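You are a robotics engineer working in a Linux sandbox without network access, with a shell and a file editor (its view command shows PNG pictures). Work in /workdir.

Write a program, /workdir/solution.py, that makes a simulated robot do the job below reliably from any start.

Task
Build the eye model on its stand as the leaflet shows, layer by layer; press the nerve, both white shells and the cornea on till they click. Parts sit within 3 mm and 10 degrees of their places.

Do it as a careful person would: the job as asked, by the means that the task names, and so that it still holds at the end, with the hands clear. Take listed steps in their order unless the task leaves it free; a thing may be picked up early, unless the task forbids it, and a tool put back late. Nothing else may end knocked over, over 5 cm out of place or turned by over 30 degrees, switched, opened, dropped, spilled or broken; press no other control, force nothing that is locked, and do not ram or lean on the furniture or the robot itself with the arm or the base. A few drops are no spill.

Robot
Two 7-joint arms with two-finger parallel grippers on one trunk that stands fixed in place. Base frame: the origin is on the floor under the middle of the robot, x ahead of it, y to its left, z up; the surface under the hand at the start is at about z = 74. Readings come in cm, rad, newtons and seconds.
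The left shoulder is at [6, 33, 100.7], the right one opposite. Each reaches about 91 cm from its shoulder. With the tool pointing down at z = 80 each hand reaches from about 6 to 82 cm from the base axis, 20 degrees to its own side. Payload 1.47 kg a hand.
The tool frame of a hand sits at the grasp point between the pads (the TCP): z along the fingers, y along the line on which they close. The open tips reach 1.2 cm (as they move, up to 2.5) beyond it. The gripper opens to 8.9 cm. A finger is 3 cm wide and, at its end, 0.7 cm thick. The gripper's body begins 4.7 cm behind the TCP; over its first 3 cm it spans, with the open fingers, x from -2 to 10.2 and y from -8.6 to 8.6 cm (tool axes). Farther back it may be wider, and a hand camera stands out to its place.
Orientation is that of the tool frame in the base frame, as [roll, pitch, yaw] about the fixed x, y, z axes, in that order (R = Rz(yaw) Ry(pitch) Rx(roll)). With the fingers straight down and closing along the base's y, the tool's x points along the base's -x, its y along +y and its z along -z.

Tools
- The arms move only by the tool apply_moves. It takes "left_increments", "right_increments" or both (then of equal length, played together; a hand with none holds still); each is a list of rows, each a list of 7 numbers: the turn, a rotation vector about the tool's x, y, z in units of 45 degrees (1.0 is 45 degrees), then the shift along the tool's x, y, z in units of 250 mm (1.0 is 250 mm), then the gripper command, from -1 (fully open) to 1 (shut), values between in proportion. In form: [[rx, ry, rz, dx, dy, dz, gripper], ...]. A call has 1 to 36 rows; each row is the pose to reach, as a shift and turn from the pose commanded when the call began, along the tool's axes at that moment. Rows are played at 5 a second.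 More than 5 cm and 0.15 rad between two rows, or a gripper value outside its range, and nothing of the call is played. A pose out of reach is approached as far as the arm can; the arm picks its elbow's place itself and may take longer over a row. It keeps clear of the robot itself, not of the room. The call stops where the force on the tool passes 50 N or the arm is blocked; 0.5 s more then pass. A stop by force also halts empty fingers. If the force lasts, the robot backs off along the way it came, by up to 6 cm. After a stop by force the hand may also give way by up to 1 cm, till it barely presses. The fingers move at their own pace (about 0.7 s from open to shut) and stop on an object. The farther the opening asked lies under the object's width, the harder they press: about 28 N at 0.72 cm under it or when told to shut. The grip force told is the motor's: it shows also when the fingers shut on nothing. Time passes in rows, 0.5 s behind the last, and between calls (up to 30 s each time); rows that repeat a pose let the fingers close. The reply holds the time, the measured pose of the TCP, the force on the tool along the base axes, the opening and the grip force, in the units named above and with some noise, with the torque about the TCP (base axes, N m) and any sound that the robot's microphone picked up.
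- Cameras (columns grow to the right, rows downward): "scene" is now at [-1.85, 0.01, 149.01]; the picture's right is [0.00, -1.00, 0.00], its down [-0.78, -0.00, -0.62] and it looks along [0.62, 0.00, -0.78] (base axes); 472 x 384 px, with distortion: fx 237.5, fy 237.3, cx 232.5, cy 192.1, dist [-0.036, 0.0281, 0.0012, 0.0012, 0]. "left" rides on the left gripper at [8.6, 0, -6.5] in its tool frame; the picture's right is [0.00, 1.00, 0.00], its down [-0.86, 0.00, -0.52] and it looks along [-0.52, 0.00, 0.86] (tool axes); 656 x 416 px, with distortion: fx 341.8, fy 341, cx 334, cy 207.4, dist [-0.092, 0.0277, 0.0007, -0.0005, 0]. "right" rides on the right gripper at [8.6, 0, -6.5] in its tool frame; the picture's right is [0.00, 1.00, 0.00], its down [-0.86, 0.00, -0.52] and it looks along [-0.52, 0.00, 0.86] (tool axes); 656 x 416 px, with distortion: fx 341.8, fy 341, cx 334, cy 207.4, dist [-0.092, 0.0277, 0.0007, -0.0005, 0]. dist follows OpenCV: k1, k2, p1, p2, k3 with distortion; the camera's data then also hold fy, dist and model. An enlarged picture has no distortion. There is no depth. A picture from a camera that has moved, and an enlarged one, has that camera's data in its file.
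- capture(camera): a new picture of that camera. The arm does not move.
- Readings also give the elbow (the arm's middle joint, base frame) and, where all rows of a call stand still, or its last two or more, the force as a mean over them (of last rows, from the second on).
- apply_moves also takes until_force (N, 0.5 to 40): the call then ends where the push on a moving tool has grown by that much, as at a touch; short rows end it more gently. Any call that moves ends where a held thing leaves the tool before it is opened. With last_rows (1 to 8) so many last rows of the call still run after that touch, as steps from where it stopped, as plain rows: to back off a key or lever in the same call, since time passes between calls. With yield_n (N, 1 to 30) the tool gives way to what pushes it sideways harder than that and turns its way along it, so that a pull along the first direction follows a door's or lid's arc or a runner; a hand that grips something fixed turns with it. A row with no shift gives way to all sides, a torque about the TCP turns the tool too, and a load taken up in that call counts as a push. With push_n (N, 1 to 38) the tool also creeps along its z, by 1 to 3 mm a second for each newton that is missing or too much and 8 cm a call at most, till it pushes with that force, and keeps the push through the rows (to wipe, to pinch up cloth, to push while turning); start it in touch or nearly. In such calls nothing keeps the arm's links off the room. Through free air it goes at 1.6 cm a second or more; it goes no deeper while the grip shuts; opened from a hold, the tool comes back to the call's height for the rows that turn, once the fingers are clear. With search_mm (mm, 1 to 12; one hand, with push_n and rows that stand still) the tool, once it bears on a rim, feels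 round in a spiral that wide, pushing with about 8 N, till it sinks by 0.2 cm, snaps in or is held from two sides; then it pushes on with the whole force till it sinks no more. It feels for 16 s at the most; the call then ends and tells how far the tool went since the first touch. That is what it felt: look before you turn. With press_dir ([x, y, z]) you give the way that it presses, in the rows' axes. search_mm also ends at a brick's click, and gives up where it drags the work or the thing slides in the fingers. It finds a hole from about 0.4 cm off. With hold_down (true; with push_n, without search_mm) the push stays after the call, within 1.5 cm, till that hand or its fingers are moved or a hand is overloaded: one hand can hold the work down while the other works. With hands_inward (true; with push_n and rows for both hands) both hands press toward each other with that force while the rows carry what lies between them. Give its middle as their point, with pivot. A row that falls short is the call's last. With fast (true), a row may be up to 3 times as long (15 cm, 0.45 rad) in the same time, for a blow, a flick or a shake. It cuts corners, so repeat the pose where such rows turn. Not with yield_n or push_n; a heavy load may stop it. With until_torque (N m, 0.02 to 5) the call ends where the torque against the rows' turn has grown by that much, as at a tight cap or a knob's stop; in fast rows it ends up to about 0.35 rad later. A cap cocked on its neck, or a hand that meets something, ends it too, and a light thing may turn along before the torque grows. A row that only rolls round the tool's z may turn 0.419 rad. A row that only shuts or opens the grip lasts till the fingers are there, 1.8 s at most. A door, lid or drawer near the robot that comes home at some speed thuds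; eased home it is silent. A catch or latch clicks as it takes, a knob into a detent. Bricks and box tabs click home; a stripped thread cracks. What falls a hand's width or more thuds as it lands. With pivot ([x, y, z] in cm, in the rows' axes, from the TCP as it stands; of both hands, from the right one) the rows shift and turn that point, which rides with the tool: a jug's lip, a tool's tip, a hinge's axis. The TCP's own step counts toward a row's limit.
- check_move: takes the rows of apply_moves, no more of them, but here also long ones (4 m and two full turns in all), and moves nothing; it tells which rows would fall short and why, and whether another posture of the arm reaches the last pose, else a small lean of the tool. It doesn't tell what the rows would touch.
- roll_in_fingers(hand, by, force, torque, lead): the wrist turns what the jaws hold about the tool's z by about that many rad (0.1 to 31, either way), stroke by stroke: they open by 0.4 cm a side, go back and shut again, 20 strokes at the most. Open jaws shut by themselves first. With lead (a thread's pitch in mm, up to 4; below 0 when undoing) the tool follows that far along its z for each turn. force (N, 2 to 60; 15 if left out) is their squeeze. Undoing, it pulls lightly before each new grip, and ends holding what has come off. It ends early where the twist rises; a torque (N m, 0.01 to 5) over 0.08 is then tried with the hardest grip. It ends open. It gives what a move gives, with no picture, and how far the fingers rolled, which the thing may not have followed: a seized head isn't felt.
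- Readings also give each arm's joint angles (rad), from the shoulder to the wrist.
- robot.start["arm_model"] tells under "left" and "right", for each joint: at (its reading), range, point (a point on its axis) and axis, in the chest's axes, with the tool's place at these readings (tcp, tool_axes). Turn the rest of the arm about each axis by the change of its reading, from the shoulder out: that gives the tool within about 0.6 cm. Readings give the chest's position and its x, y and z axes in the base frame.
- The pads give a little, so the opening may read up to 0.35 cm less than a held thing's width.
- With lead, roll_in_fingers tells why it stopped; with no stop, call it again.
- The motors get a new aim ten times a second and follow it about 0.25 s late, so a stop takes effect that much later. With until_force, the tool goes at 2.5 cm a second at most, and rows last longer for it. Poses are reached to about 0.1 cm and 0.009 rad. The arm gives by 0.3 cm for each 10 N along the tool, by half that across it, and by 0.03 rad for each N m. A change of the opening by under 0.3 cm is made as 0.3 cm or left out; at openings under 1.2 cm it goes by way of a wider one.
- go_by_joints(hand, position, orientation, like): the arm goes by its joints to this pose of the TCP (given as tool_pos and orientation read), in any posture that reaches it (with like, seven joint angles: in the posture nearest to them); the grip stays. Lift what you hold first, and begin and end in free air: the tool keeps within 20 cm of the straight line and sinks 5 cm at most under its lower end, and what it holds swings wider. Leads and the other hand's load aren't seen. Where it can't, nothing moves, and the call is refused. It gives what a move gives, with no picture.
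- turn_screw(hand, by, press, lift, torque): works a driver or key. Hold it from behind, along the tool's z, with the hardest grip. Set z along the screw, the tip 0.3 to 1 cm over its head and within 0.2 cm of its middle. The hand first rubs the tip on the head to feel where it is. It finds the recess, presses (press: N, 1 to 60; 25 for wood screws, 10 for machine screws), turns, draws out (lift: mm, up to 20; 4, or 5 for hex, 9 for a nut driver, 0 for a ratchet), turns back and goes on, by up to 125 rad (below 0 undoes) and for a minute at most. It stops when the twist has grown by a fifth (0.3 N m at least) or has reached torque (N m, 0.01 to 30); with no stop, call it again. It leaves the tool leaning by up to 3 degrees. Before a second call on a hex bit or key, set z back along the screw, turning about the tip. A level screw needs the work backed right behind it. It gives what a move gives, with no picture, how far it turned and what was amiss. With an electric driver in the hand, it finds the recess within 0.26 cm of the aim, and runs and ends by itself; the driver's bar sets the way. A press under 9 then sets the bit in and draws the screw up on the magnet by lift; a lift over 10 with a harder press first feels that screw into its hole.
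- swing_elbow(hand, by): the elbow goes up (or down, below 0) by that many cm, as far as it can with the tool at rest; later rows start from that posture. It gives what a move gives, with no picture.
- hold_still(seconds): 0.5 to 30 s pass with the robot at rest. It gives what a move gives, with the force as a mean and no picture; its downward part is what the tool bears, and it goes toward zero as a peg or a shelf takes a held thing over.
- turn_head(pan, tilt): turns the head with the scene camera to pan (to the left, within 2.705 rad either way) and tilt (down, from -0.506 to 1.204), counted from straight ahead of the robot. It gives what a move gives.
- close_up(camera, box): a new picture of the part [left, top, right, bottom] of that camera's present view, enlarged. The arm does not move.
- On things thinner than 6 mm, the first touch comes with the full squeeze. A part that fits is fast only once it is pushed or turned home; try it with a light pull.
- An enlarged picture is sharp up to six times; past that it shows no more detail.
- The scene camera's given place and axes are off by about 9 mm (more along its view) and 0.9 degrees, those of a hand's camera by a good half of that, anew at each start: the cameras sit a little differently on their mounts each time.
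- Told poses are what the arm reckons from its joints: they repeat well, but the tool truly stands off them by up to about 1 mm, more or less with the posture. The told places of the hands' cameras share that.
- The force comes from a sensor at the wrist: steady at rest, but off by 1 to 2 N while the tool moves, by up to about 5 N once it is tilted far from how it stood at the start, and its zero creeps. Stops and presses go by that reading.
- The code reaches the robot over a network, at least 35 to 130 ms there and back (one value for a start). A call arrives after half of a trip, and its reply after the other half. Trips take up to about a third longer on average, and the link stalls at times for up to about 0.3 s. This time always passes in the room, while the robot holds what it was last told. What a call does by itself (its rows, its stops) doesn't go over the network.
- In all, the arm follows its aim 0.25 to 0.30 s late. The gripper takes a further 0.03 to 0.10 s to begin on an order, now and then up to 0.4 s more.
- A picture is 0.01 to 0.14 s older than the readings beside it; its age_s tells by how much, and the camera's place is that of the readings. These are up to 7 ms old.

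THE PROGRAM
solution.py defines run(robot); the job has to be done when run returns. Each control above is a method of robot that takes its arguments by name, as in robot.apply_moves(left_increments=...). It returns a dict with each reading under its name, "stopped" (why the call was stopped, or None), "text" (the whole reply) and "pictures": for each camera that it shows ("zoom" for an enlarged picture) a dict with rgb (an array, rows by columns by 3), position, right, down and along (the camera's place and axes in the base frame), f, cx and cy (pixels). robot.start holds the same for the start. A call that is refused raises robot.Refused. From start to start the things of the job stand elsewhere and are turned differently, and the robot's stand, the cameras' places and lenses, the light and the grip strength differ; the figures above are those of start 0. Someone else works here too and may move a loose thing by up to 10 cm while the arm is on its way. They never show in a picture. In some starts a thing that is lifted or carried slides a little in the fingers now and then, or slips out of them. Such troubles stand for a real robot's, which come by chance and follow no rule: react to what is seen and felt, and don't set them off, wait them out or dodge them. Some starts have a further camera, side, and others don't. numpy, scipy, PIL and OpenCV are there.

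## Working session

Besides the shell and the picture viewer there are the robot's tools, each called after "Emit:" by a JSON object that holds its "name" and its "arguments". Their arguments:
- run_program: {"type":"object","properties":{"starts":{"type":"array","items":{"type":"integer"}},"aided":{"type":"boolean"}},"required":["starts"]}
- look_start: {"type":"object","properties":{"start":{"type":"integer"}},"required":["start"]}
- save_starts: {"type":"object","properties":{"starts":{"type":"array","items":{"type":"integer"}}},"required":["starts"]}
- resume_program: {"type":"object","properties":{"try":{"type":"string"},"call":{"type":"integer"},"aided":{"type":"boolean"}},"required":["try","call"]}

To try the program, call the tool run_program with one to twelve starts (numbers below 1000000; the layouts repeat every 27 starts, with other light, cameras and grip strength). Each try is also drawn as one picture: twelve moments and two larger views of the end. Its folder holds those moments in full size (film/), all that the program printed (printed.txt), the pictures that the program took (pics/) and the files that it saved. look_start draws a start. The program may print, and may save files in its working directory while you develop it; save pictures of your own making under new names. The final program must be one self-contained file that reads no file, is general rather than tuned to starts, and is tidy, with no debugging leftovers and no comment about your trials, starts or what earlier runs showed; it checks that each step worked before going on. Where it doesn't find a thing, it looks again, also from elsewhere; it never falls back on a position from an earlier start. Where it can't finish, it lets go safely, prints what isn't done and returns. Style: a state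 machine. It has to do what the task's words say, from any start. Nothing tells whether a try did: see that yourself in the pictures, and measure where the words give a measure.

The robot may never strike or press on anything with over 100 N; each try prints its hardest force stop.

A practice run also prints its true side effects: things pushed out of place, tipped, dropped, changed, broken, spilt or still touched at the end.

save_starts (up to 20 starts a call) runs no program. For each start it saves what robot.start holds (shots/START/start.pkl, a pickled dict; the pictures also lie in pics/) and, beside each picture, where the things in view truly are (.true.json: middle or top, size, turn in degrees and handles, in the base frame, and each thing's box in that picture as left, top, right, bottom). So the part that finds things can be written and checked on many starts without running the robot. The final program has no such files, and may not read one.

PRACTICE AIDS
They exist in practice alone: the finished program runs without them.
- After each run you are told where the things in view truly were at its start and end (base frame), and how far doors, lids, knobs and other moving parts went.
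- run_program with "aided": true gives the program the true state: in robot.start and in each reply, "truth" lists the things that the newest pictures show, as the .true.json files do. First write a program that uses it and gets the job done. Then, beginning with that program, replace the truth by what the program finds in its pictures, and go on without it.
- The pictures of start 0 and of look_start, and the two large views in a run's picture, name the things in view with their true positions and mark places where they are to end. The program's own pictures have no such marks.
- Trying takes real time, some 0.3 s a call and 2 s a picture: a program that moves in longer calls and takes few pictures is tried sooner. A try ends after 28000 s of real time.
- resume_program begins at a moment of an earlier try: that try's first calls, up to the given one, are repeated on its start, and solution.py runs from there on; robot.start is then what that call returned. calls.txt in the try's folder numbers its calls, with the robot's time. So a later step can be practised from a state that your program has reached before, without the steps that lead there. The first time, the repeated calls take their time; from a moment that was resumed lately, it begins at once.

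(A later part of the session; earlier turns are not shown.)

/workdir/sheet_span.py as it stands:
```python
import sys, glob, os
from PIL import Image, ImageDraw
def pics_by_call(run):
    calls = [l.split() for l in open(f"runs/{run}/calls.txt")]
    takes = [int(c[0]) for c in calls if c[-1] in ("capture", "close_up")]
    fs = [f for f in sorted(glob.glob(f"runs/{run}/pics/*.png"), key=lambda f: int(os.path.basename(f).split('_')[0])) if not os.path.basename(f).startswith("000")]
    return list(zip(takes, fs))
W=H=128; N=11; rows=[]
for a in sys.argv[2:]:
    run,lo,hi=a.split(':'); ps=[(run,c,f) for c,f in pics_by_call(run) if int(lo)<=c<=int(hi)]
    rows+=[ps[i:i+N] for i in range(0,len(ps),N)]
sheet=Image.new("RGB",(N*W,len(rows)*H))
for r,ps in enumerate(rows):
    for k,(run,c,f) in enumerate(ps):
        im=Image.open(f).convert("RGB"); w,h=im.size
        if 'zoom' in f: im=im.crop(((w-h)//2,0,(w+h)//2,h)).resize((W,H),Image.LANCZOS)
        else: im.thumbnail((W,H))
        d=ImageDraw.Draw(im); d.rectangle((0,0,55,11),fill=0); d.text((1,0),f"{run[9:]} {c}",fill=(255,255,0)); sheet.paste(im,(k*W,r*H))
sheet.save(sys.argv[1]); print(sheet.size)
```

Emit:
{"name": "run_program", "arguments": {"starts": [2036,2037,2038,2039,2040,2041,2042,2043,2044,2045,2046,2051]}}

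```text
start 2036: the program ran to its end; ended at 566 s after 503 calls; force stops 0; side effects: none; picture: runs/053_start2036/film.png
truly, at the start (base frame, cm): model stand middle [56.2, 2.2, 75.2], turned -89.0 degrees; choroid cup middle [62.8, 13.0, 76.2], turned 26.0 degrees; retina cup middle [56.7, -18.9, 76.2], turned -87.0 degrees; vitreous body middle [55.3, -11.7, 76.2], turned -87.0 degrees; model lens middle [49.6, -12.0, 76.0], turned -87.0 degrees; ciliary ring middle [49.2, 27.0, 75.3], turned -176.0 degrees; iris disc middle [55.7, 17.2, 75.8], turned -95.0 degrees; optic nerve middle [63.4, 26.4, 75.6], turned 140.0 degrees; back sclera shell middle [56.6, 25.2, 76.5], turned 44.0 degrees; front sclera shell middle [65.3, -23.1, 75.9], turned -19.0 degrees; cornea middle [46.3, -22.8, 75.2], turned -126.0 degrees; left model board middle [57.1, 21.6, 74.9], turned -95.0 degrees; right model board middle [56.1, -16.1, 74.8], turned -87.0 degrees; orange t-shirt middle [55.2, 48.7, 76.8], its own corners (two of the hem, then the upper outer ends) [[48.9, 50.5, 74.2], [51.7, 41.8, 74.2], [54.8, 39.1, 74.1], [50.8, 56.9, 74.1]], the middle of its top edge [65.1, 46.6, 74.2], 20% lying open
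truly, at the end (base frame, cm): model stand middle [56.2, 2.2, 75.2], turned -89.0 degrees; choroid cup middle [56.2, 2.2, 81.8], turned 23.0 degrees; retina cup middle [56.1, 2.3, 82.1], turned -67.0 degrees; vitreous body middle [56.2, 2.3, 82.4], turned -85.0 degrees; model lens middle [56.2, 2.2, 84.0], turned -83.0 degrees; ciliary ring middle [56.2, 2.2, 84.2], turned 179.0 degrees; iris disc middle [56.2, 2.3, 84.7], turned -115.0 degrees; optic nerve middle [56.2, 2.2, 77.7], turned -161.0 degrees; back sclera shell middle [56.2, 2.2, 81.1], turned 24.0 degrees; front sclera shell middle [56.2, 2.2, 84.1], turned 7.0 degrees; cornea middle [56.2, 2.2, 85.8], turned -124.0 degrees; orange t-shirt middle [55.2, 48.7, 76.8], its own corners (two of the hem, then the upper outer ends) [[48.9, 50.5, 74.2], [51.7, 41.8, 74.2], [54.8, 39.1, 74.1], [50.8, 56.9, 74.1]], the middle of its top edge [65.1, 46.6, 74.2], 20% lying open; left model board middle [57.1, 21.6, 74.9], turned -95.0 degrees; right model board middle [56.1, -16.1, 74.8], turned -87.0 degrees
The eye model is built.

start 2037: the program ran to its end; ended at 671 s after 585 calls; force stops 0; side effects: none; picture: runs/053_start2037/film.png
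truly, at the start (base frame, cm): model stand middle [48.3, 13.3, 75.2], turned -8.0 degrees; choroid cup middle [59.6, 27.1, 76.2], turned -89.0 degrees; retina cup middle [63.9, 1.1, 76.2], turned -112.0 degrees; vitreous body middle [55.1, -2.8, 76.2], turned -87.0 degrees; model lens middle [49.4, -3.2, 76.0], turned -87.0 degrees; ciliary ring middle [47.0, 40.3, 75.2], turned -93.0 degrees; iris disc middle [53.6, 27.0, 75.8], turned -89.0 degrees; optic nerve middle [51.3, 30.8, 75.6], turned -160.0 degrees; back sclera shell middle [62.4, 37.4, 76.5], turned 65.0 degrees; front sclera shell middle [64.7, -8.4, 76.1], turned 118.0 degrees; cornea middle [50.2, -10.9, 75.7], turned -51.0 degrees; left model board middle [54.6, 31.6, 74.9], turned -89.0 degrees; right model board middle [55.9, -7.3, 74.8], turned -87.0 degrees; orange t-shirt middle [55.2, 58.7, 76.8], its own corners (two of the hem, then the upper outer ends) [[48.9, 60.5, 74.2], [51.7, 51.8, 74.2], [54.8, 49.1, 74.1], [50.8, 66.9, 74.1]], the middle of its top edge [65.1, 56.6, 74.2], 20% lying open; eye model leaflet middle [80.9, 20.1, 87.3], turned -82.0 degrees
truly, at the end (base frame, cm): model stand middle [48.3, 13.3, 75.2], turned -8.0 degrees; choroid cup middle [48.3, 13.3, 81.8], turned -107.0 degrees; retina cup middle [48.3, 13.3, 82.1], turned -107.0 degrees; vitreous body middle [48.3, 13.3, 82.4], turned -74.0 degrees; model lens middle [48.4, 13.3, 84.0], turned -72.0 degrees; ciliary ring middle [48.4, 13.3, 84.2], turned -164.0 degrees; iris disc middle [48.5, 13.3, 84.7], turned -98.0 degrees; optic nerve middle [48.3, 13.3, 77.7], turned -30.0 degrees; back sclera shell middle [48.3, 13.3, 81.1], turned 40.0 degrees; front sclera shell middle [48.3, 13.3, 84.1], turned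 147.0 degrees; cornea middle [48.3, 13.3, 85.8], turned -36.0 degrees; orange t-shirt middle [55.2, 58.7, 76.8], its own corners (two of the hem, then the upper outer ends) [[48.9, 60.5, 74.2], [51.7, 51.8, 74.2], [54.8, 49.1, 74.1], [50.8, 66.9, 74.1]], the middle of its top edge [65.1, 56.6, 74.2], 20% lying open; left model board middle [54.6, 31.6, 74.9], turned -89.0 degrees
The eye model is built.

start 2038: the program ran to its end; ended at 598 s after 501 calls; force stops 0; side effects: none; picture: runs/053_start2038/film.png
truly, at the start (base frame, cm): model stand middle [62.1, 2.9, 75.2], turned -75.0 degrees; choroid cup middle [76.9, 16.2, 76.2], turned 6.0 degrees; retina cup middle [75.5, -12.1, 76.2], turned -33.0 degrees; vitreous body middle [66.8, -13.0, 76.2], turned -74.0 degrees; model lens middle [61.3, -14.6, 76.0], turned -74.0 degrees; ciliary ring middle [66.9, 28.3, 75.3], turned 54.0 degrees; iris disc middle [67.2, 16.6, 75.8], turned -87.0 degrees; optic nerve middle [60.0, 29.9, 75.4], turned 104.0 degrees; back sclera shell middle [59.0, 17.8, 76.5], turned -154.0 degrees; front sclera shell middle [73.3, -24.4, 76.1], turned 104.0 degrees; cornea middle [69.4, -19.4, 75.5], turned -168.0 degrees; left model board middle [68.0, 21.2, 74.9], turned -87.0 degrees
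truly, at the end (base frame, cm): model stand middle [62.1, 2.9, 75.2], turned -75.0 degrees; choroid cup middle [62.1, 2.9, 81.8], turned -2.0 degrees; retina cup middle [62.1, 2.8, 82.1], turned -39.0 degrees; vitreous body middle [62.1, 2.8, 82.4], turned -55.0 degrees; model lens middle [62.2, 2.8, 84.0], turned -54.0 degrees; ciliary ring middle [62.2, 2.8, 84.2], turned 29.0 degrees; iris disc middle [62.2, 2.8, 84.7], turned -95.0 degrees; optic nerve middle [62.1, 2.9, 77.7], turned -159.0 degrees; back sclera shell middle [62.1, 2.9, 81.1], turned -165.0 degrees; front sclera shell middle [62.1, 2.9, 84.1], turned 138.0 degrees; cornea middle [62.1, 2.9, 85.8], turned -148.0 degrees; orange t-shirt middle [65.2, 48.7, 76.8], its own corners (two of the hem, then the upper outer ends) [[58.9, 50.5, 74.2], [61.7, 41.8, 74.2], [64.8, 39.1, 74.1], [60.8, 57.0, 74.1]], the middle of its top edge [75.1, 46.6, 74.2], 20% lying open
The eye model is built.

start 2039: the program ran to its end; ended at 618 s after 517 calls; force stops 0; side effects: none; picture: runs/053_start2039/film.png
truly, at the start (base frame, cm): model stand middle [58.1, 1.0, 75.2], turned 112.0 degrees; choroid cup middle [59.1, 15.1, 75.8], turned 87.0 degrees; retina cup middle [75.9, -9.8, 76.2], turned -72.0 degrees; vitreous body middle [66.7, -14.6, 76.3], turned -102.0 degrees; model lens middle [60.5, -12.2, 76.0], turned -90.0 degrees; ciliary ring middle [59.8, 23.2, 75.3], turned 161.0 degrees; iris disc middle [68.3, 17.0, 75.8], turned -83.0 degrees; optic nerve middle [68.5, 28.2, 75.6], turned -71.0 degrees; back sclera shell middle [76.5, 29.7, 76.5], turned -20.0 degrees; front sclera shell middle [76.6, -25.2, 75.8], turned 169.0 degrees; cornea middle [58.3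, -20.7, 75.5], turned 110.0 degrees; right model board middle [66.7, -16.7, 74.8], turned -90.0 degrees; left model board middle [68.8, 21.6, 74.9], turned -83.0 degrees
truly, at the end (base frame, cm): model stand middle [58.1, 1.0, 75.2], turned 112.0 degrees; choroid cup middle [58.1, 1.0, 81.8], turned 70.0 degrees; retina cup middle [58.2, 1.0, 82.1], turned -65.0 degrees; vitreous body middle [58.2, 1.0, 82.4], turned -37.0 degrees; model lens middle [58.1, 0.9, 84.0], turned -70.0 degrees; ciliary ring middle [58.1, 0.9, 84.2], turned 142.0 degrees; iris disc middle [58.1, 0.9, 84.7], turned -176.0 degrees; optic nerve middle [58.1, 1.0, 77.7], turned -141.0 degrees; back sclera shell middle [58.1, 1.0, 81.1], turned -40.0 degrees; front sclera shell middle [58.1, 1.0, 84.1], turned 169.0 degrees; cornea middle [58.1, 1.0, 85.8], turned 129.0 degrees; orange t-shirt middle [65.2, 48.7, 76.8], its own corners (two of the hem, then the upper outer ends) [[58.9, 50.5, 74.2], [61.7, 41.8, 74.2], [64.8, 39.1, 74.1], [60.8, 57.0, 74.1]], the middle of its top edge [75.1, 46.6, 74.2], 20% lying open
The eye model is built.

start 2040: the program ran to its end; ended at 531 s after 499 calls; force stops 0; side effects: none; picture: runs/053_start2040/film.png
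truly, at the start (base frame, cm): model stand middle [63.9, 3.5, 75.2], turned -94.0 degrees; choroid cup middle [75.7, 17.0, 76.2], turned -94.0 degrees; retina cup middle [74.8, -14.3, 76.2], turned 145.0 degrees; vitreous body middle [65.1, -21.2, 76.2], turned 64.0 degrees; model lens middle [59.4, -12.4, 76.0], turned -92.0 degrees; ciliary ring middle [57.2, 21.3, 75.3], turned -153.0 degrees; iris disc middle [65.4, 15.8, 75.8], turned -88.0 degrees; optic nerve middle [64.3, 19.7, 75.6], turned 149.0 degrees; back sclera shell middle [69.2, 27.1, 76.5], turned -56.0 degrees; front sclera shell middle [74.7, -25.2, 75.8], turned -84.0 degrees; cornea middle [66.6, -9.0, 75.5], turned -35.0 degrees; left model board middle [66.2, 20.4, 74.9], turned -88.0 degrees; right model board middle [65.5, -17.1, 74.8], turned -92.0 degrees; orange t-shirt middle [65.2, 48.7, 76.8], its own corners (two of the hem, then the upper outer ends) [[58.9, 50.5, 74.2], [61.7, 41.8, 74.2], [64.8, 39.1, 74.1], [60.8, 57.0, 74.1]], the middle of its top edge [75.1, 46.6, 74.2], 20% lying open
truly, at the end (base frame, cm): model stand middle [63.9, 3.5, 75.2], turned -94.0 degrees; choroid cup middle [63.9, 3.5, 81.8], turned -88.0 degrees; retina cup middle [63.9, 3.5, 82.1], turned 150.0 degrees; model lens middle [63.9, 3.6, 84.0], turned -71.0 degrees; ciliary ring middle [63.8, 3.6, 84.2], turned -162.0 degrees; iris disc middle [63.9, 3.7, 84.7], turned -96.0 degrees; optic nerve middle [63.9, 3.5, 77.7], turned -159.0 degrees; back sclera shell middle [63.9, 3.5, 81.1], turned -81.0 degrees; front sclera shell middle [63.9, 3.5, 84.1], turned -55.0 degrees; cornea middle [63.9, 3.5, 85.8], turned 75.0 degrees; orange t-shirt middle [65.2, 48.7, 76.8], its own corners (two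 of the hem, then the upper outer ends) [[58.9, 50.5, 74.2], [61.7, 41.8, 74.2], [64.8, 39.1, 74.1], [60.8, 57.0, 74.1]], the middle of its top edge [75.1, 46.6, 74.2], 20% lying open
The eye model is built.

start 2041: the program ran to its end; ended at 564 s after 504 calls; force stops 0; side effects: none; picture: runs/053_start2041/film.png
truly, at the start (base frame, cm): model stand middle [63.3, 7.0, 75.2], turned 95.0 degrees; choroid cup middle [72.3, 22.6, 75.8], turned 144.0 degrees; retina cup middle [67.6, -4.4, 76.2], turned -97.0 degrees; vitreous body middle [60.6, -1.9, 75.6], turned 63.0 degrees; model lens middle [55.5, -6.8, 76.0], turned -94.0 degrees; ciliary ring middle [57.7, 35.4, 75.1], turned 70.0 degrees; iris disc middle [60.7, 21.8, 75.8], turned -90.0 degrees; optic nerve middle [55.6, 25.8, 75.6], turned 16.0 degrees; back sclera shell middle [69.4, 36.8, 75.8], turned 46.0 degrees; front sclera shell middle [69.8, -14.0, 76.1], turned 1.0 degrees; cornea middle [52.6, -17.9, 75.5], turned -130.0 degrees; right model board middle [61.4, -11.6, 74.8], turned -94.0 degrees; left model board middle [61.7, 26.3, 74.9], turned -90.0 degrees
truly, at the end (base frame, cm): model stand middle [63.3, 7.0, 75.2], turned 95.0 degrees; choroid cup middle [63.3, 7.0, 81.8], turned 166.0 degrees; retina cup middle [63.3, 7.0, 82.1], turned -89.0 degrees; vitreous body middle [63.3, 7.0, 82.4], turned 95.0 degrees; model lens middle [63.3, 7.0, 84.0], turned -88.0 degrees; ciliary ring middle [63.4, 7.0, 84.2], turned 2.0 degrees; iris disc middle [63.4, 7.0, 84.7], turned -99.0 degrees; optic nerve middle [63.3, 7.0, 77.7], turned 60.0 degrees; back sclera shell middle [63.3, 7.0, 81.1], turned -13.0 degrees; front sclera shell middle [63.3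, 7.0, 84.1], turned 97.0 degrees; cornea middle [63.3, 7.0, 85.8], turned -125.0 degrees; orange t-shirt middle [60.2, 53.7, 76.8], its own corners (two of the hem, then the upper outer ends) [[53.9, 55.5, 74.2], [56.8, 46.8, 74.2], [59.8, 44.1, 74.1], [55.8, 61.9, 74.1]], the middle of its top edge [70.2, 51.6, 74.2], 20% lying open; left model board middle [61.7, 26.3, 74.9], turned -90.0 degrees
The eye model is built.

start 2042: the program ran to its end; ended at 548 s after 477 calls; force stops 0; side effects: none; picture: runs/053_start2042/film.png
truly, at the start (base frame, cm): model stand middle [56.5, 3.7, 75.2], turned -76.0 degrees; choroid cup middle [70.7, 11.9, 75.8], turned 140.0 degrees; retina cup middle [67.6, -9.8, 76.3], turned 136.0 degrees; vitreous body middle [61.2, -12.2, 76.2], turned -90.0 degrees; model lens middle [55.5, -12.2, 76.0], turned -90.0 degrees; ciliary ring middle [57.2, 25.5, 75.3], turned -90.0 degrees; iris disc middle [60.7, 16.8, 75.8], turned -90.0 degrees; optic nerve middle [49.6, 15.4, 74.8], turned 176.0 degrees; back sclera shell middle [64.7, 26.8, 76.5], turned -67.0 degrees; front sclera shell middle [64.7, -20.8, 76.1], turned -172.0 degrees; cornea middle [57.7, -19.2, 75.6], turned -37.0 degrees; right model board middle [61.7, -16.7, 74.8], turned -90.0 degrees; left model board middle [61.7, 21.3, 74.9], turned -90.0 degrees
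truly, at the end (base frame, cm): model stand middle [56.5, 3.7, 75.2], turned -76.0 degrees; choroid cup middle [56.5, 3.7, 81.8], turned 25.0 degrees; retina cup middle [56.6, 3.7, 82.1], turned 138.0 degrees; vitreous body middle [56.6, 3.7, 82.4], turned -70.0 degrees; model lens middle [56.5, 3.8, 84.0], turned -87.0 degrees; ciliary ring middle [56.6, 3.8, 84.2], turned -110.0 degrees; iris disc middle [56.6, 3.7, 84.7], turned -98.0 degrees; optic nerve middle [56.5, 3.7, 77.7], turned -6.0 degrees; back sclera shell middle [56.5, 3.7, 81.1], turned -101.0 degrees; front sclera shell middle [56.5, 3.7, 84.1], turned -108.0 degrees; cornea middle [56.5, 3.7, 85.8], turned -20.0 degrees; orange t-shirt middle [60.2, 48.7, 76.8], its own corners (two of the hem, then the upper outer ends) [[53.9, 50.5, 74.2], [56.7, 41.8, 74.2], [59.8, 39.1, 74.1], [55.8, 56.9, 74.1]], the middle of its top edge [70.1, 46.6, 74.2], 20% lying open; left model board middle [61.7, 21.3, 74.9], turned -90.0 degrees; right model board middle [61.7, -16.7, 74.8], turned -90.0 degrees
The eye model is built.

start 2043: the program ran to its end; ended at 668 s after 578 calls; force stops 0; side effects: none; picture: runs/053_start2043/film.png
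truly, at the start (base frame, cm): model stand middle [51.0, -7.1, 75.2], turned 2.0 degrees; choroid cup middle [60.7, 5.6, 76.2], turned -97.0 degrees; retina cup middle [65.0, -20.8, 76.3], turned 46.0 degrees; vitreous body middle [62.2, -28.9, 76.2], turned 90.0 degrees; model lens middle [50.6, -21.4, 76.0], turned -90.0 degrees; ciliary ring middle [53.6, 12.0, 75.3], turned 111.0 degrees; iris disc middle [54.8, 6.3, 75.8], turned -97.0 degrees; optic nerve middle [49.8, 1.5, 75.1], turned -138.0 degrees; back sclera shell middle [64.4, 17.1, 76.5], turned 84.0 degrees; front sclera shell middle [52.5, -34.5, 76.1], turned 107.0 degrees; cornea middle [49.7, -27.5, 75.5], turned -57.0 degrees; left model board middle [56.4, 10.7, 74.9], turned -97.0 degrees; right model board middle [56.9, -25.8, 74.8], turned -90.0 degrees; orange t-shirt middle [55.2, 38.7, 76.8], its own corners (two of the hem, then the upper outer ends) [[48.9, 40.5, 74.2], [51.8, 31.8, 74.2], [54.8, 29.1, 74.1], [50.8, 46.9, 74.1]], the middle of its top edge [65.2, 36.6, 74.2], 20% lying open
truly, at the end (base frame, cm): model stand middle [51.0, -7.1, 75.2], turned 2.0 degrees; model lens middle [51.0, -7.1, 84.0], turned -78.0 degrees; ciliary ring middle [51.1, -7.1, 84.2], turned 37.0 degrees; iris disc middle [51.1, -7.1, 84.7], turned -128.0 degrees; back sclera shell middle [51.0, -7.1, 81.1], turned 55.0 degrees; front sclera shell middle [51.0, -7.1, 84.1], turned 175.0 degrees; cornea middle [51.0, -7.1, 85.8], turned -22.0 degrees; orange t-shirt middle [55.2, 38.7, 76.8], its own corners (two of the hem, then the upper outer ends) [[48.9, 40.5, 74.2], [51.8, 31.8, 74.2], [54.8, 29.1, 74.1], [50.8, 46.9, 74.1]], the middle of its top edge [65.2, 36.6, 74.2], 20% lying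 open; right model board middle [56.9, -25.8, 74.8], turned -90.0 degrees
The eye model is built.

start 2044: the program ran to its end; ended at 595 s after 513 calls; force stops 0; side effects: none; picture: runs/053_start2044/film.png
truly, at the start (base frame, cm): model stand middle [60.0, 12.2, 75.2], turned -111.0 degrees; choroid cup middle [76.1, 23.5, 76.2], turned -6.0 degrees; retina cup middle [75.8, -9.1, 76.2], turned -94.0 degrees; vitreous body middle [68.2, -4.9, 76.2], turned -93.0 degrees; model lens middle [62.6, -4.6, 76.0], turned -93.0 degrees; ciliary ring middle [59.7, 34.6, 75.3], turned 62.0 degrees; iris disc middle [66.2, 26.9, 75.8], turned -91.0 degrees; optic nerve middle [59.7, 29.5, 75.6], turned -127.0 degrees; back sclera shell middle [69.0, 37.8, 76.5], turned 90.0 degrees; front sclera shell middle [66.6, -14.7, 76.2], turned 178.0 degrees; cornea middle [59.1, -12.0, 75.5], turned -148.0 degrees; right model board middle [68.5, -9.4, 74.8], turned -93.0 degrees; left model board middle [67.3, 31.4, 74.9], turned -91.0 degrees
truly, at the end (base frame, cm): model stand middle [60.0, 12.2, 75.2], turned -111.0 degrees; choroid cup middle [60.0, 12.2, 81.8], turned -14.0 degrees; retina cup middle [60.0, 12.2, 82.1], turned -79.0 degrees; vitreous body middle [60.0, 12.2, 82.4], turned -76.0 degrees; model lens middle [60.0, 12.2, 84.0], turned -79.0 degrees; ciliary ring middle [60.0, 12.2, 84.2], turned 37.0 degrees; iris disc middle [60.0, 12.3, 84.7], turned -119.0 degrees; optic nerve middle [60.0, 12.2, 77.7], turned -162.0 degrees; back sclera shell middle [60.0, 12.2, 81.1], turned 65.0 degrees; front sclera shell middle [60.0, 12.2, 84.1], turned -152.0 degrees; cornea middle [60.0, 12.2, 85.8], turned -134.0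 degrees; orange t-shirt middle [65.2, 58.7, 76.8], its own corners (two of the hem, then the upper outer ends) [[58.9, 60.5, 74.2], [61.8, 51.8, 74.2], [64.8, 49.1, 74.1], [60.8, 66.9, 74.1]], the middle of its top edge [75.2, 56.6, 74.2], 20% lying open; left model board middle [67.3, 31.4, 74.9], turned -91.0 degrees
The eye model is built.

start 2045: the program ran to its end; ended at 597 s after 541 calls; force stops 0; side effects: none; picture: runs/053_start2045/film.png
truly, at the start (base frame, cm): model stand middle [52.7, -2.6, 75.2], turned 114.0 degrees; choroid cup middle [61.7, 11.8, 76.2], turned -90.0 degrees; retina cup middle [64.5, -19.0, 76.2], turned -97.0 degrees; vitreous body middle [58.5, -18.2, 76.2], turned -97.0 degrees; model lens middle [52.9, -17.5, 76.0], turned -97.0 degrees; ciliary ring middle [49.7, 24.7, 75.3], turned -46.0 degrees; iris disc middle [55.7, 11.8, 75.8], turned -90.0 degrees; optic nerve middle [42.3, 20.8, 74.8], turned -62.0 degrees; back sclera shell middle [65.9, 19.4, 76.5], turned -162.0 degrees; front sclera shell middle [62.4, -27.5, 76.1], turned -97.0 degrees; cornea middle [55.3, -23.1, 75.5], turned -80.0 degrees; right model board middle [58.4, -22.7, 74.8], turned -97.0 degrees; left model board middle [56.7, 16.3, 74.9], turned -90.0 degrees
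truly, at the end (base frame, cm): model stand middle [52.7, -2.6, 75.2], turned 114.0 degrees; choroid cup middle [52.7, -2.6, 81.8], turned -113.0 degrees; retina cup middle [52.7, -2.6, 82.1], turned -77.0 degrees; vitreous body middle [52.7, -2.6, 82.4], turned -79.0 degrees; model lens middle [52.8, -2.5, 84.0], turned -77.0 degrees; ciliary ring middle [52.8, -2.5, 84.2], turned -111.0 degrees; iris disc middle [52.9, -2.6, 84.7], turned -98.0 degrees; back sclera shell middle [52.7, -2.6, 81.1], turned 178.0 degrees; front sclera shell middle [52.7, -2.6, 84.1], turned -20.0 degrees; cornea middle [52.7, -2.6, 85.8], turned -59.0 degrees; orange t-shirt middle [55.2, 43.7, 76.8], its own corners (two of the hem, then the upper outer ends) [[48.9, 45.5, 74.2], [51.7, 36.8, 74.2], [54.8, 34.1, 74.1], [50.8, 51.9, 74.1]], the middle of its top edge [65.1, 41.6, 74.2], 20% lying open; right model board middle [58.4, -22.7, 74.8], turned -97.0 degrees; left model board middle [56.7, 16.3, 74.9], turned -90.0 degrees
The eye model is built.

start 2046: the program ran to its end; ended at 619 s after 539 calls; force stops 0; side effects: none; picture: runs/053_start2046/film.png
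truly, at the start (base frame, cm): model stand middle [49.9, 2.4, 75.2], turned 96.0 degrees; choroid cup middle [46.2, 21.5, 75.8], turned -118.0 degrees; retina cup middle [65.4, -13.7, 76.2], turned 19.0 degrees; vitreous body middle [59.0, -14.1, 76.2], turned 175.0 degrees; model lens middle [50.5, -12.2, 76.0], turned -90.0 degrees; ciliary ring middle [46.9, 13.8, 75.1], turned 168.0 degrees; iris disc middle [55.4, 16.7, 75.8], turned -94.0 degrees; optic nerve middle [48.7, 27.3, 75.6], turned 5.0 degrees; back sclera shell middle [61.3, 27.5, 76.5], turned 44.0 degrees; front sclera shell middle [66.6, -25.6, 75.8], turned 10.0 degrees; cornea middle [52.9, -7.5, 75.2], turned 119.0 degrees; left model board middle [56.7, 21.1, 74.9], turned -94.0 degrees; right model board middle [56.7, -16.7, 74.8], turned -90.0 degrees; orange t-shirt middle [55.2, 48.7, 76.8], its own corners (two of the hem, then the upper outer ends) [[48.9, 50.5, 74.2], [51.7, 41.8, 74.2], [54.8, 39.1, 74.1], [50.8, 56.9, 74.1]], the middle of its top edge [65.1, 46.6, 74.2], 20% lying open; eye model leaflet middle [81.7, 13.9, 87.3], turned -98.0 degrees
truly, at the end (base frame, cm): model stand middle [49.9, 2.4, 75.2], turned 96.0 degrees; choroid cup middle [49.9, 2.4, 81.8], turned -131.0 degrees; retina cup middle [49.9, 2.4, 82.1], turned 41.0 degrees; vitreous body middle [49.9, 2.4, 82.4], turned -164.0 degrees; model lens middle [50.0, 2.4, 84.0], turned -83.0 degrees; ciliary ring middle [49.9, 2.4, 84.2], turned 157.0 degrees; iris disc middle [49.9, 2.4, 84.7], turned -112.0 degrees; optic nerve middle [49.9, 2.4, 77.7], turned -150.0 degrees; back sclera shell middle [49.9, 2.4, 81.1], turned 9.0 degrees; front sclera shell middle [49.9, 2.4, 84.1], turned 44.0 degrees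; cornea middle [49.9, 2.4, 85.8], turned 11.0 degrees; orange t-shirt middle [55.2, 48.7, 76.8], its own corners (two of the hem, then the upper outer ends) [[48.9, 50.5, 74.2], [51.7, 41.8, 74.2], [54.8, 39.1, 74.1], [50.8, 56.9, 74.1]], the middle of its top edge [65.1, 46.6, 74.2], 20% lying open; left model board middle [56.7, 21.1, 74.9], turned -94.0 degrees; right model board middle [56.7, -16.7, 74.8], turned -90.0 degrees
The eye model is built.

start 2051: the program ran to its end; ended at 668 s after 559 calls; force stops 0; side effects: none; picture: runs/053_start2051/film.png
truly, at the start (base frame, cm): model stand middle [57.0, -8.3, 75.2], turned -81.0 degrees; choroid cup middle [71.7, 2.0, 75.7], turned -88.0 degrees; retina cup middle [72.4, -21.2, 75.7], turned -116.0 degrees; vitreous body middle [64.0, -25.3, 76.2], turned 29.0 degrees; model lens middle [55.5, -22.2, 76.0], turned -90.0 degrees; ciliary ring middle [53.1, 19.8, 75.1], turned -110.0 degrees; iris disc middle [60.7, 6.8, 75.8], turned -90.0 degrees; optic nerve middle [57.3, 9.7, 75.6], turned 8.0 degrees; back sclera shell middle [68.0, 16.3, 76.5], turned -55.0 degrees; front sclera shell middle [67.9, -34.8, 76.1], turned -149.0 degrees; cornea middle [61.9, -17.7, 75.3], turned 108.0 degrees; right model board middle [61.7, -26.7, 74.8], turned -90.0 degrees; left model board middle [61.7, 11.3, 74.9], turned -90.0 degrees
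truly, at the end (base frame, cm): model stand middle [57.0, -8.3, 75.2], turned -81.0 degrees; choroid cup middle [57.0, -8.2, 81.8], turned -87.0 degrees; retina cup middle [57.0, -8.3, 82.1], turned -28.0 degrees; vitreous body middle [57.0, -8.3, 82.4], turned 56.0 degrees; model lens middle [56.9, -8.2, 84.0], turned -78.0 degrees; ciliary ring middle [56.9, -8.2, 84.2], turned 135.0 degrees; iris disc middle [57.0, -8.2, 84.7], turned -91.0 degrees; optic nerve middle [57.0, -8.3, 77.7], turned -159.0 degrees; back sclera shell middle [57.0, -8.3, 81.1], turned -76.0 degrees; front sclera shell middle [57.0, -8.3, 84.1], turned -95.0 degrees; cornea middle [57.0, -8.3, 85.8], turned -38.0 degrees; orange t-shirt middle [60.2, 38.7, 76.8], its own corners (two of the hem, then the upper outer ends) [[53.9, 40.5, 74.2], [56.8, 31.8, 74.2], [59.8, 29.1, 74.1], [55.8, 46.9, 74.1]], the middle of its top edge [70.2, 36.6, 74.2], 20% lying open; right model board middle [61.7, -26.7, 74.8], turned -90.0 degrees
The eye model is built.
```

```bash
cd /workdir; python sheet_verify.py /tmp/v.png $(cd runs; ls -d 053_start*); for d in runs/053_start*; do echo -n "${d#runs/}: resurvey captures: "; grep capture $d/calls.txt | tail -n +7 | awk '{printf "%s ",$1}'; echo; done; head -3 runs/053_start2036/calls.txt
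```

```text
(1188, 1296)
053_start2036: resurvey captures: 
053_start2037: resurvey captures: 95 98 101 104 110 113 116 119 
053_start2038: resurvey captures: 
053_start2039: resurvey captures: 
053_start2040: resurvey captures: 
053_start2041: resurvey captures: 
053_start2042: resurvey captures: 
053_start2043: resurvey captures: 92 95 98 101 107 110 113 116 
053_start2044: resurvey captures: 
053_start2045: resurvey captures: 410 413 418 421 
053_start2046: resurvey captures: 
053_start2051: resurvey captures: 
1 1.2 s go_by_joints
2 3.8 s go_by_joints
3 3.9 s check_move
```

View /tmp/v.png

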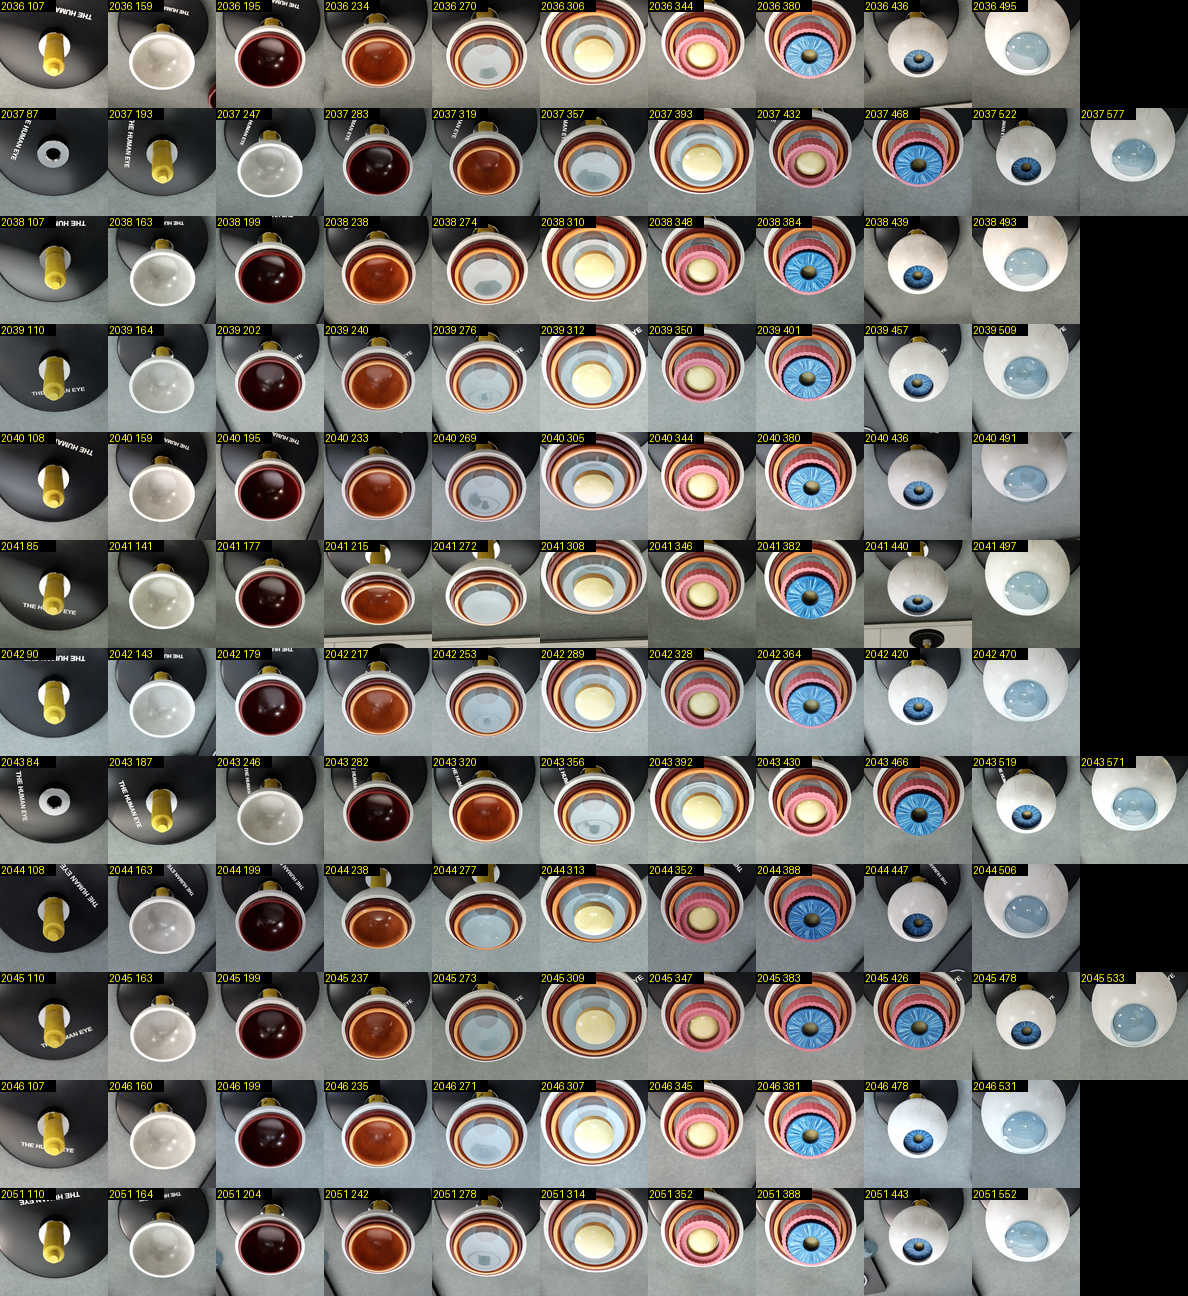

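```bash
cd /workdir; python sheet_span.py /tmp/s.png 053_start2037:60:150 053_start2043:58:150 053_start2045:388:421 053_start2039:355:401 053_start2046:386:478 053_start2051:448:552; for s in 2037:72:88 2043:68:85; do IFS=: read n a b <<<$s; echo -n "$n: "; sed -n "${a},${b}p" runs/053_start$n/calls.txt | awk '{printf "%s:%s:%s ", $1,$2,substr($NF,1,5)}'; echo; done
```

```text
(1408, 1792)
2037: 72:115.3:apply 73:116.8:apply 74:119.2:apply 75:120.2:apply 76:120.3:close 77:120.5:check 78:120.7:check 79:124.0:apply 80:124.1:close 81:124.5:close 82:124.6:close 83:125.2:apply 84:126.2:apply 85:126.2:check 86:129.0:apply 87:129.0:close 88:129.1:close 
2043: 68:101.8:apply 69:103.0:apply 70:104.2:apply 71:113.7:apply 72:115.1:apply 73:116.3:apply 74:116.5:check 75:119.1:apply 76:119.2:close 77:120.3:apply 78:122.5:apply 79:123.7:apply 80:124.9:apply 81:126.1:apply 82:126.2:check 83:127.5:apply 84:127.6:close 85:127.7:close 
```

View /tmp/s.png

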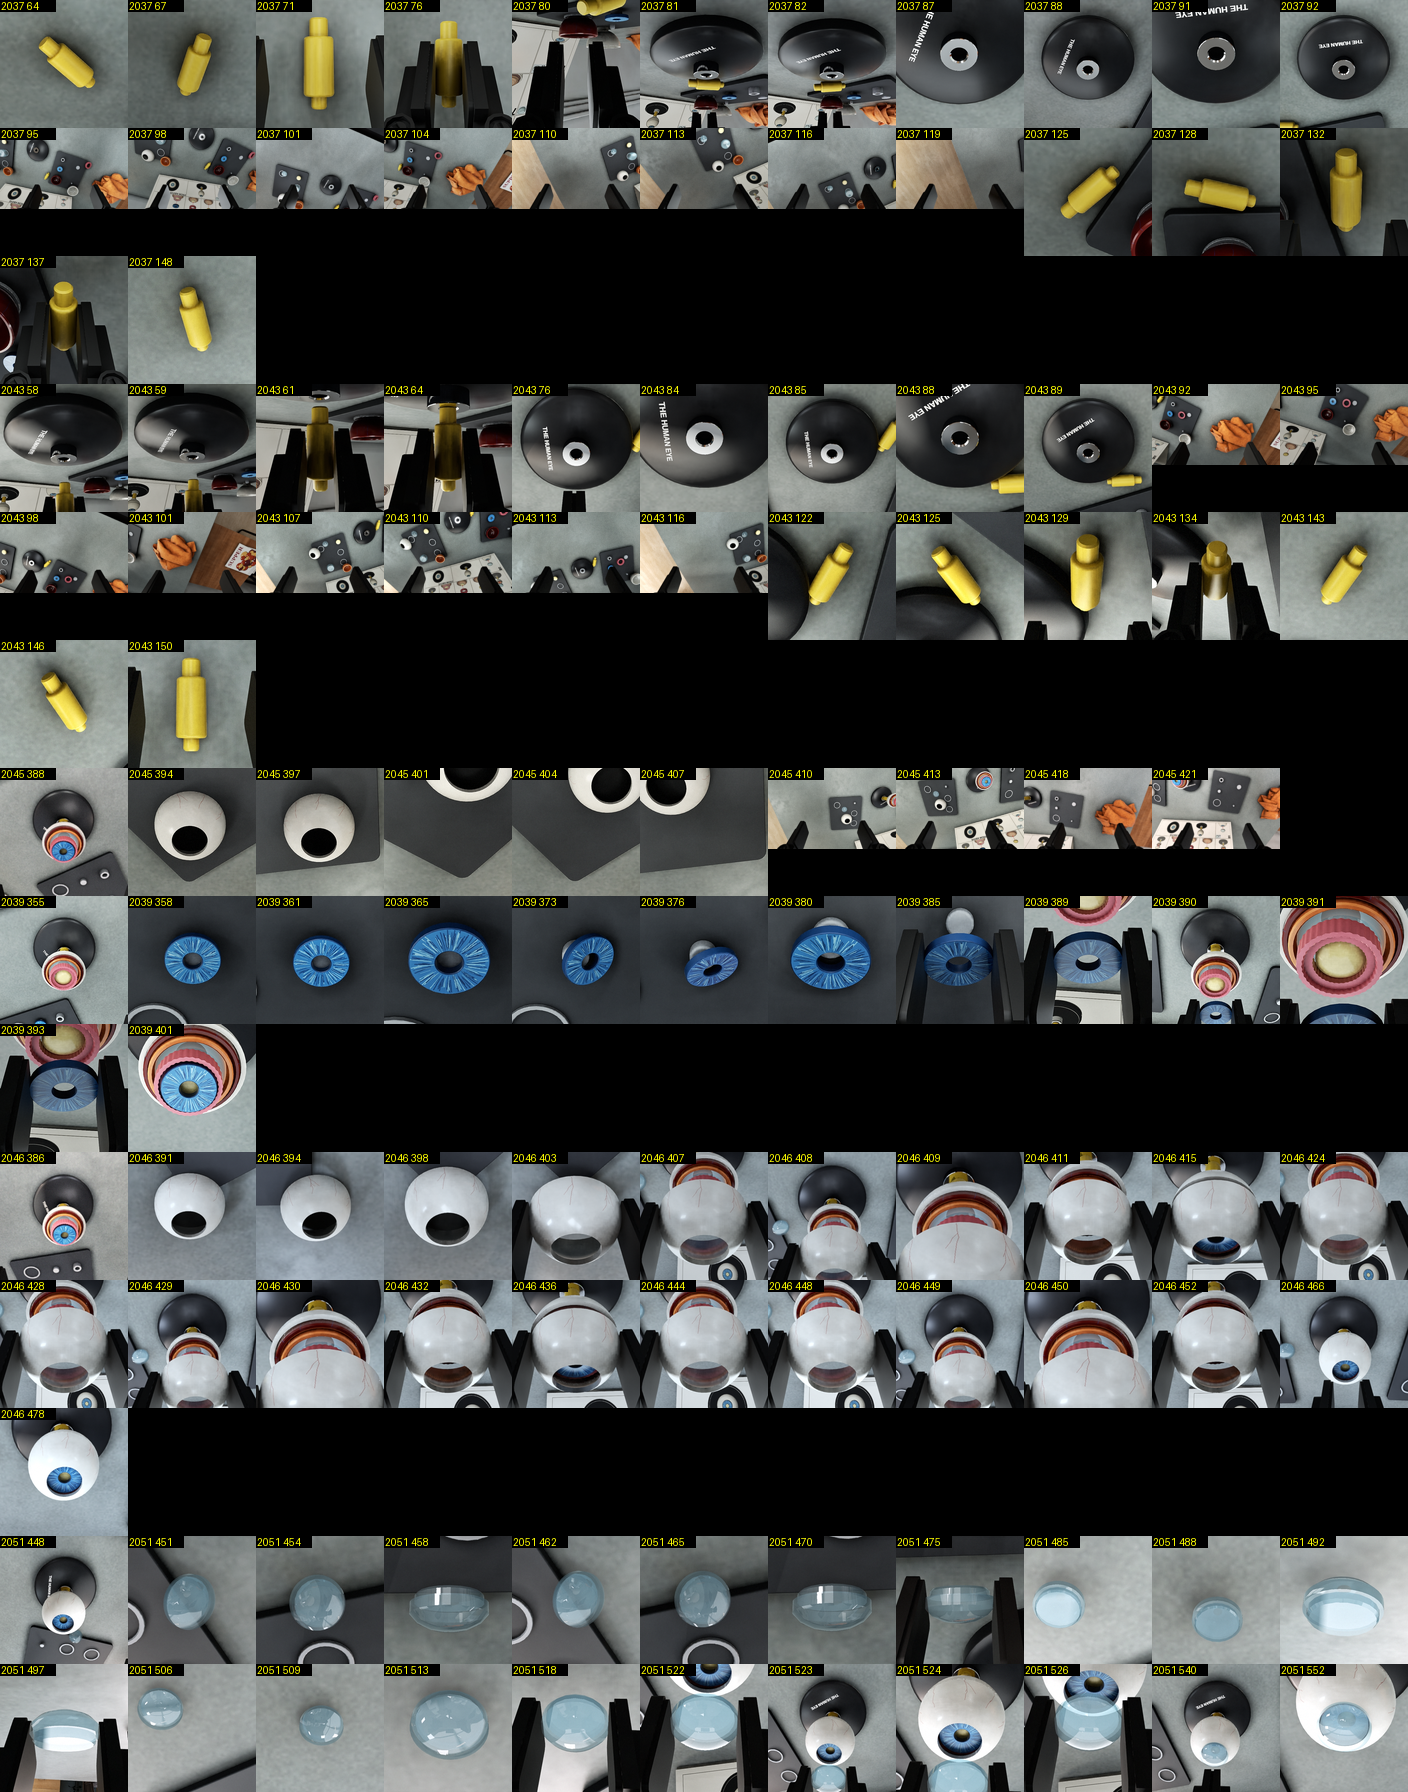

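```bash
cd /workdir; cmp solution.py final_v5.py && cmp solution.py runs/053_start2051/solution.py && echo "solution.py is the tested file"; grep -nE '^(import|from) ' solution.py; grep -nE 'print\(|\bopen\(|pickle|truth|#dev|[Tt]rial|start [0-9]' solution.py
```

```text
solution.py is the tested file
9:import collections
10:import copy
11:import functools
12:import heapq
13:import itertools
15:import cv2
16:import numpy as np
17:from numpy.lib.stride_tricks import sliding_window_view
18:from scipy.linalg import eigvalsh
19:from scipy.spatial.transform import Rotation
1958:        print("Not done: " + "; ".join(faults) + "." if faults else "The eye model is built.")
```

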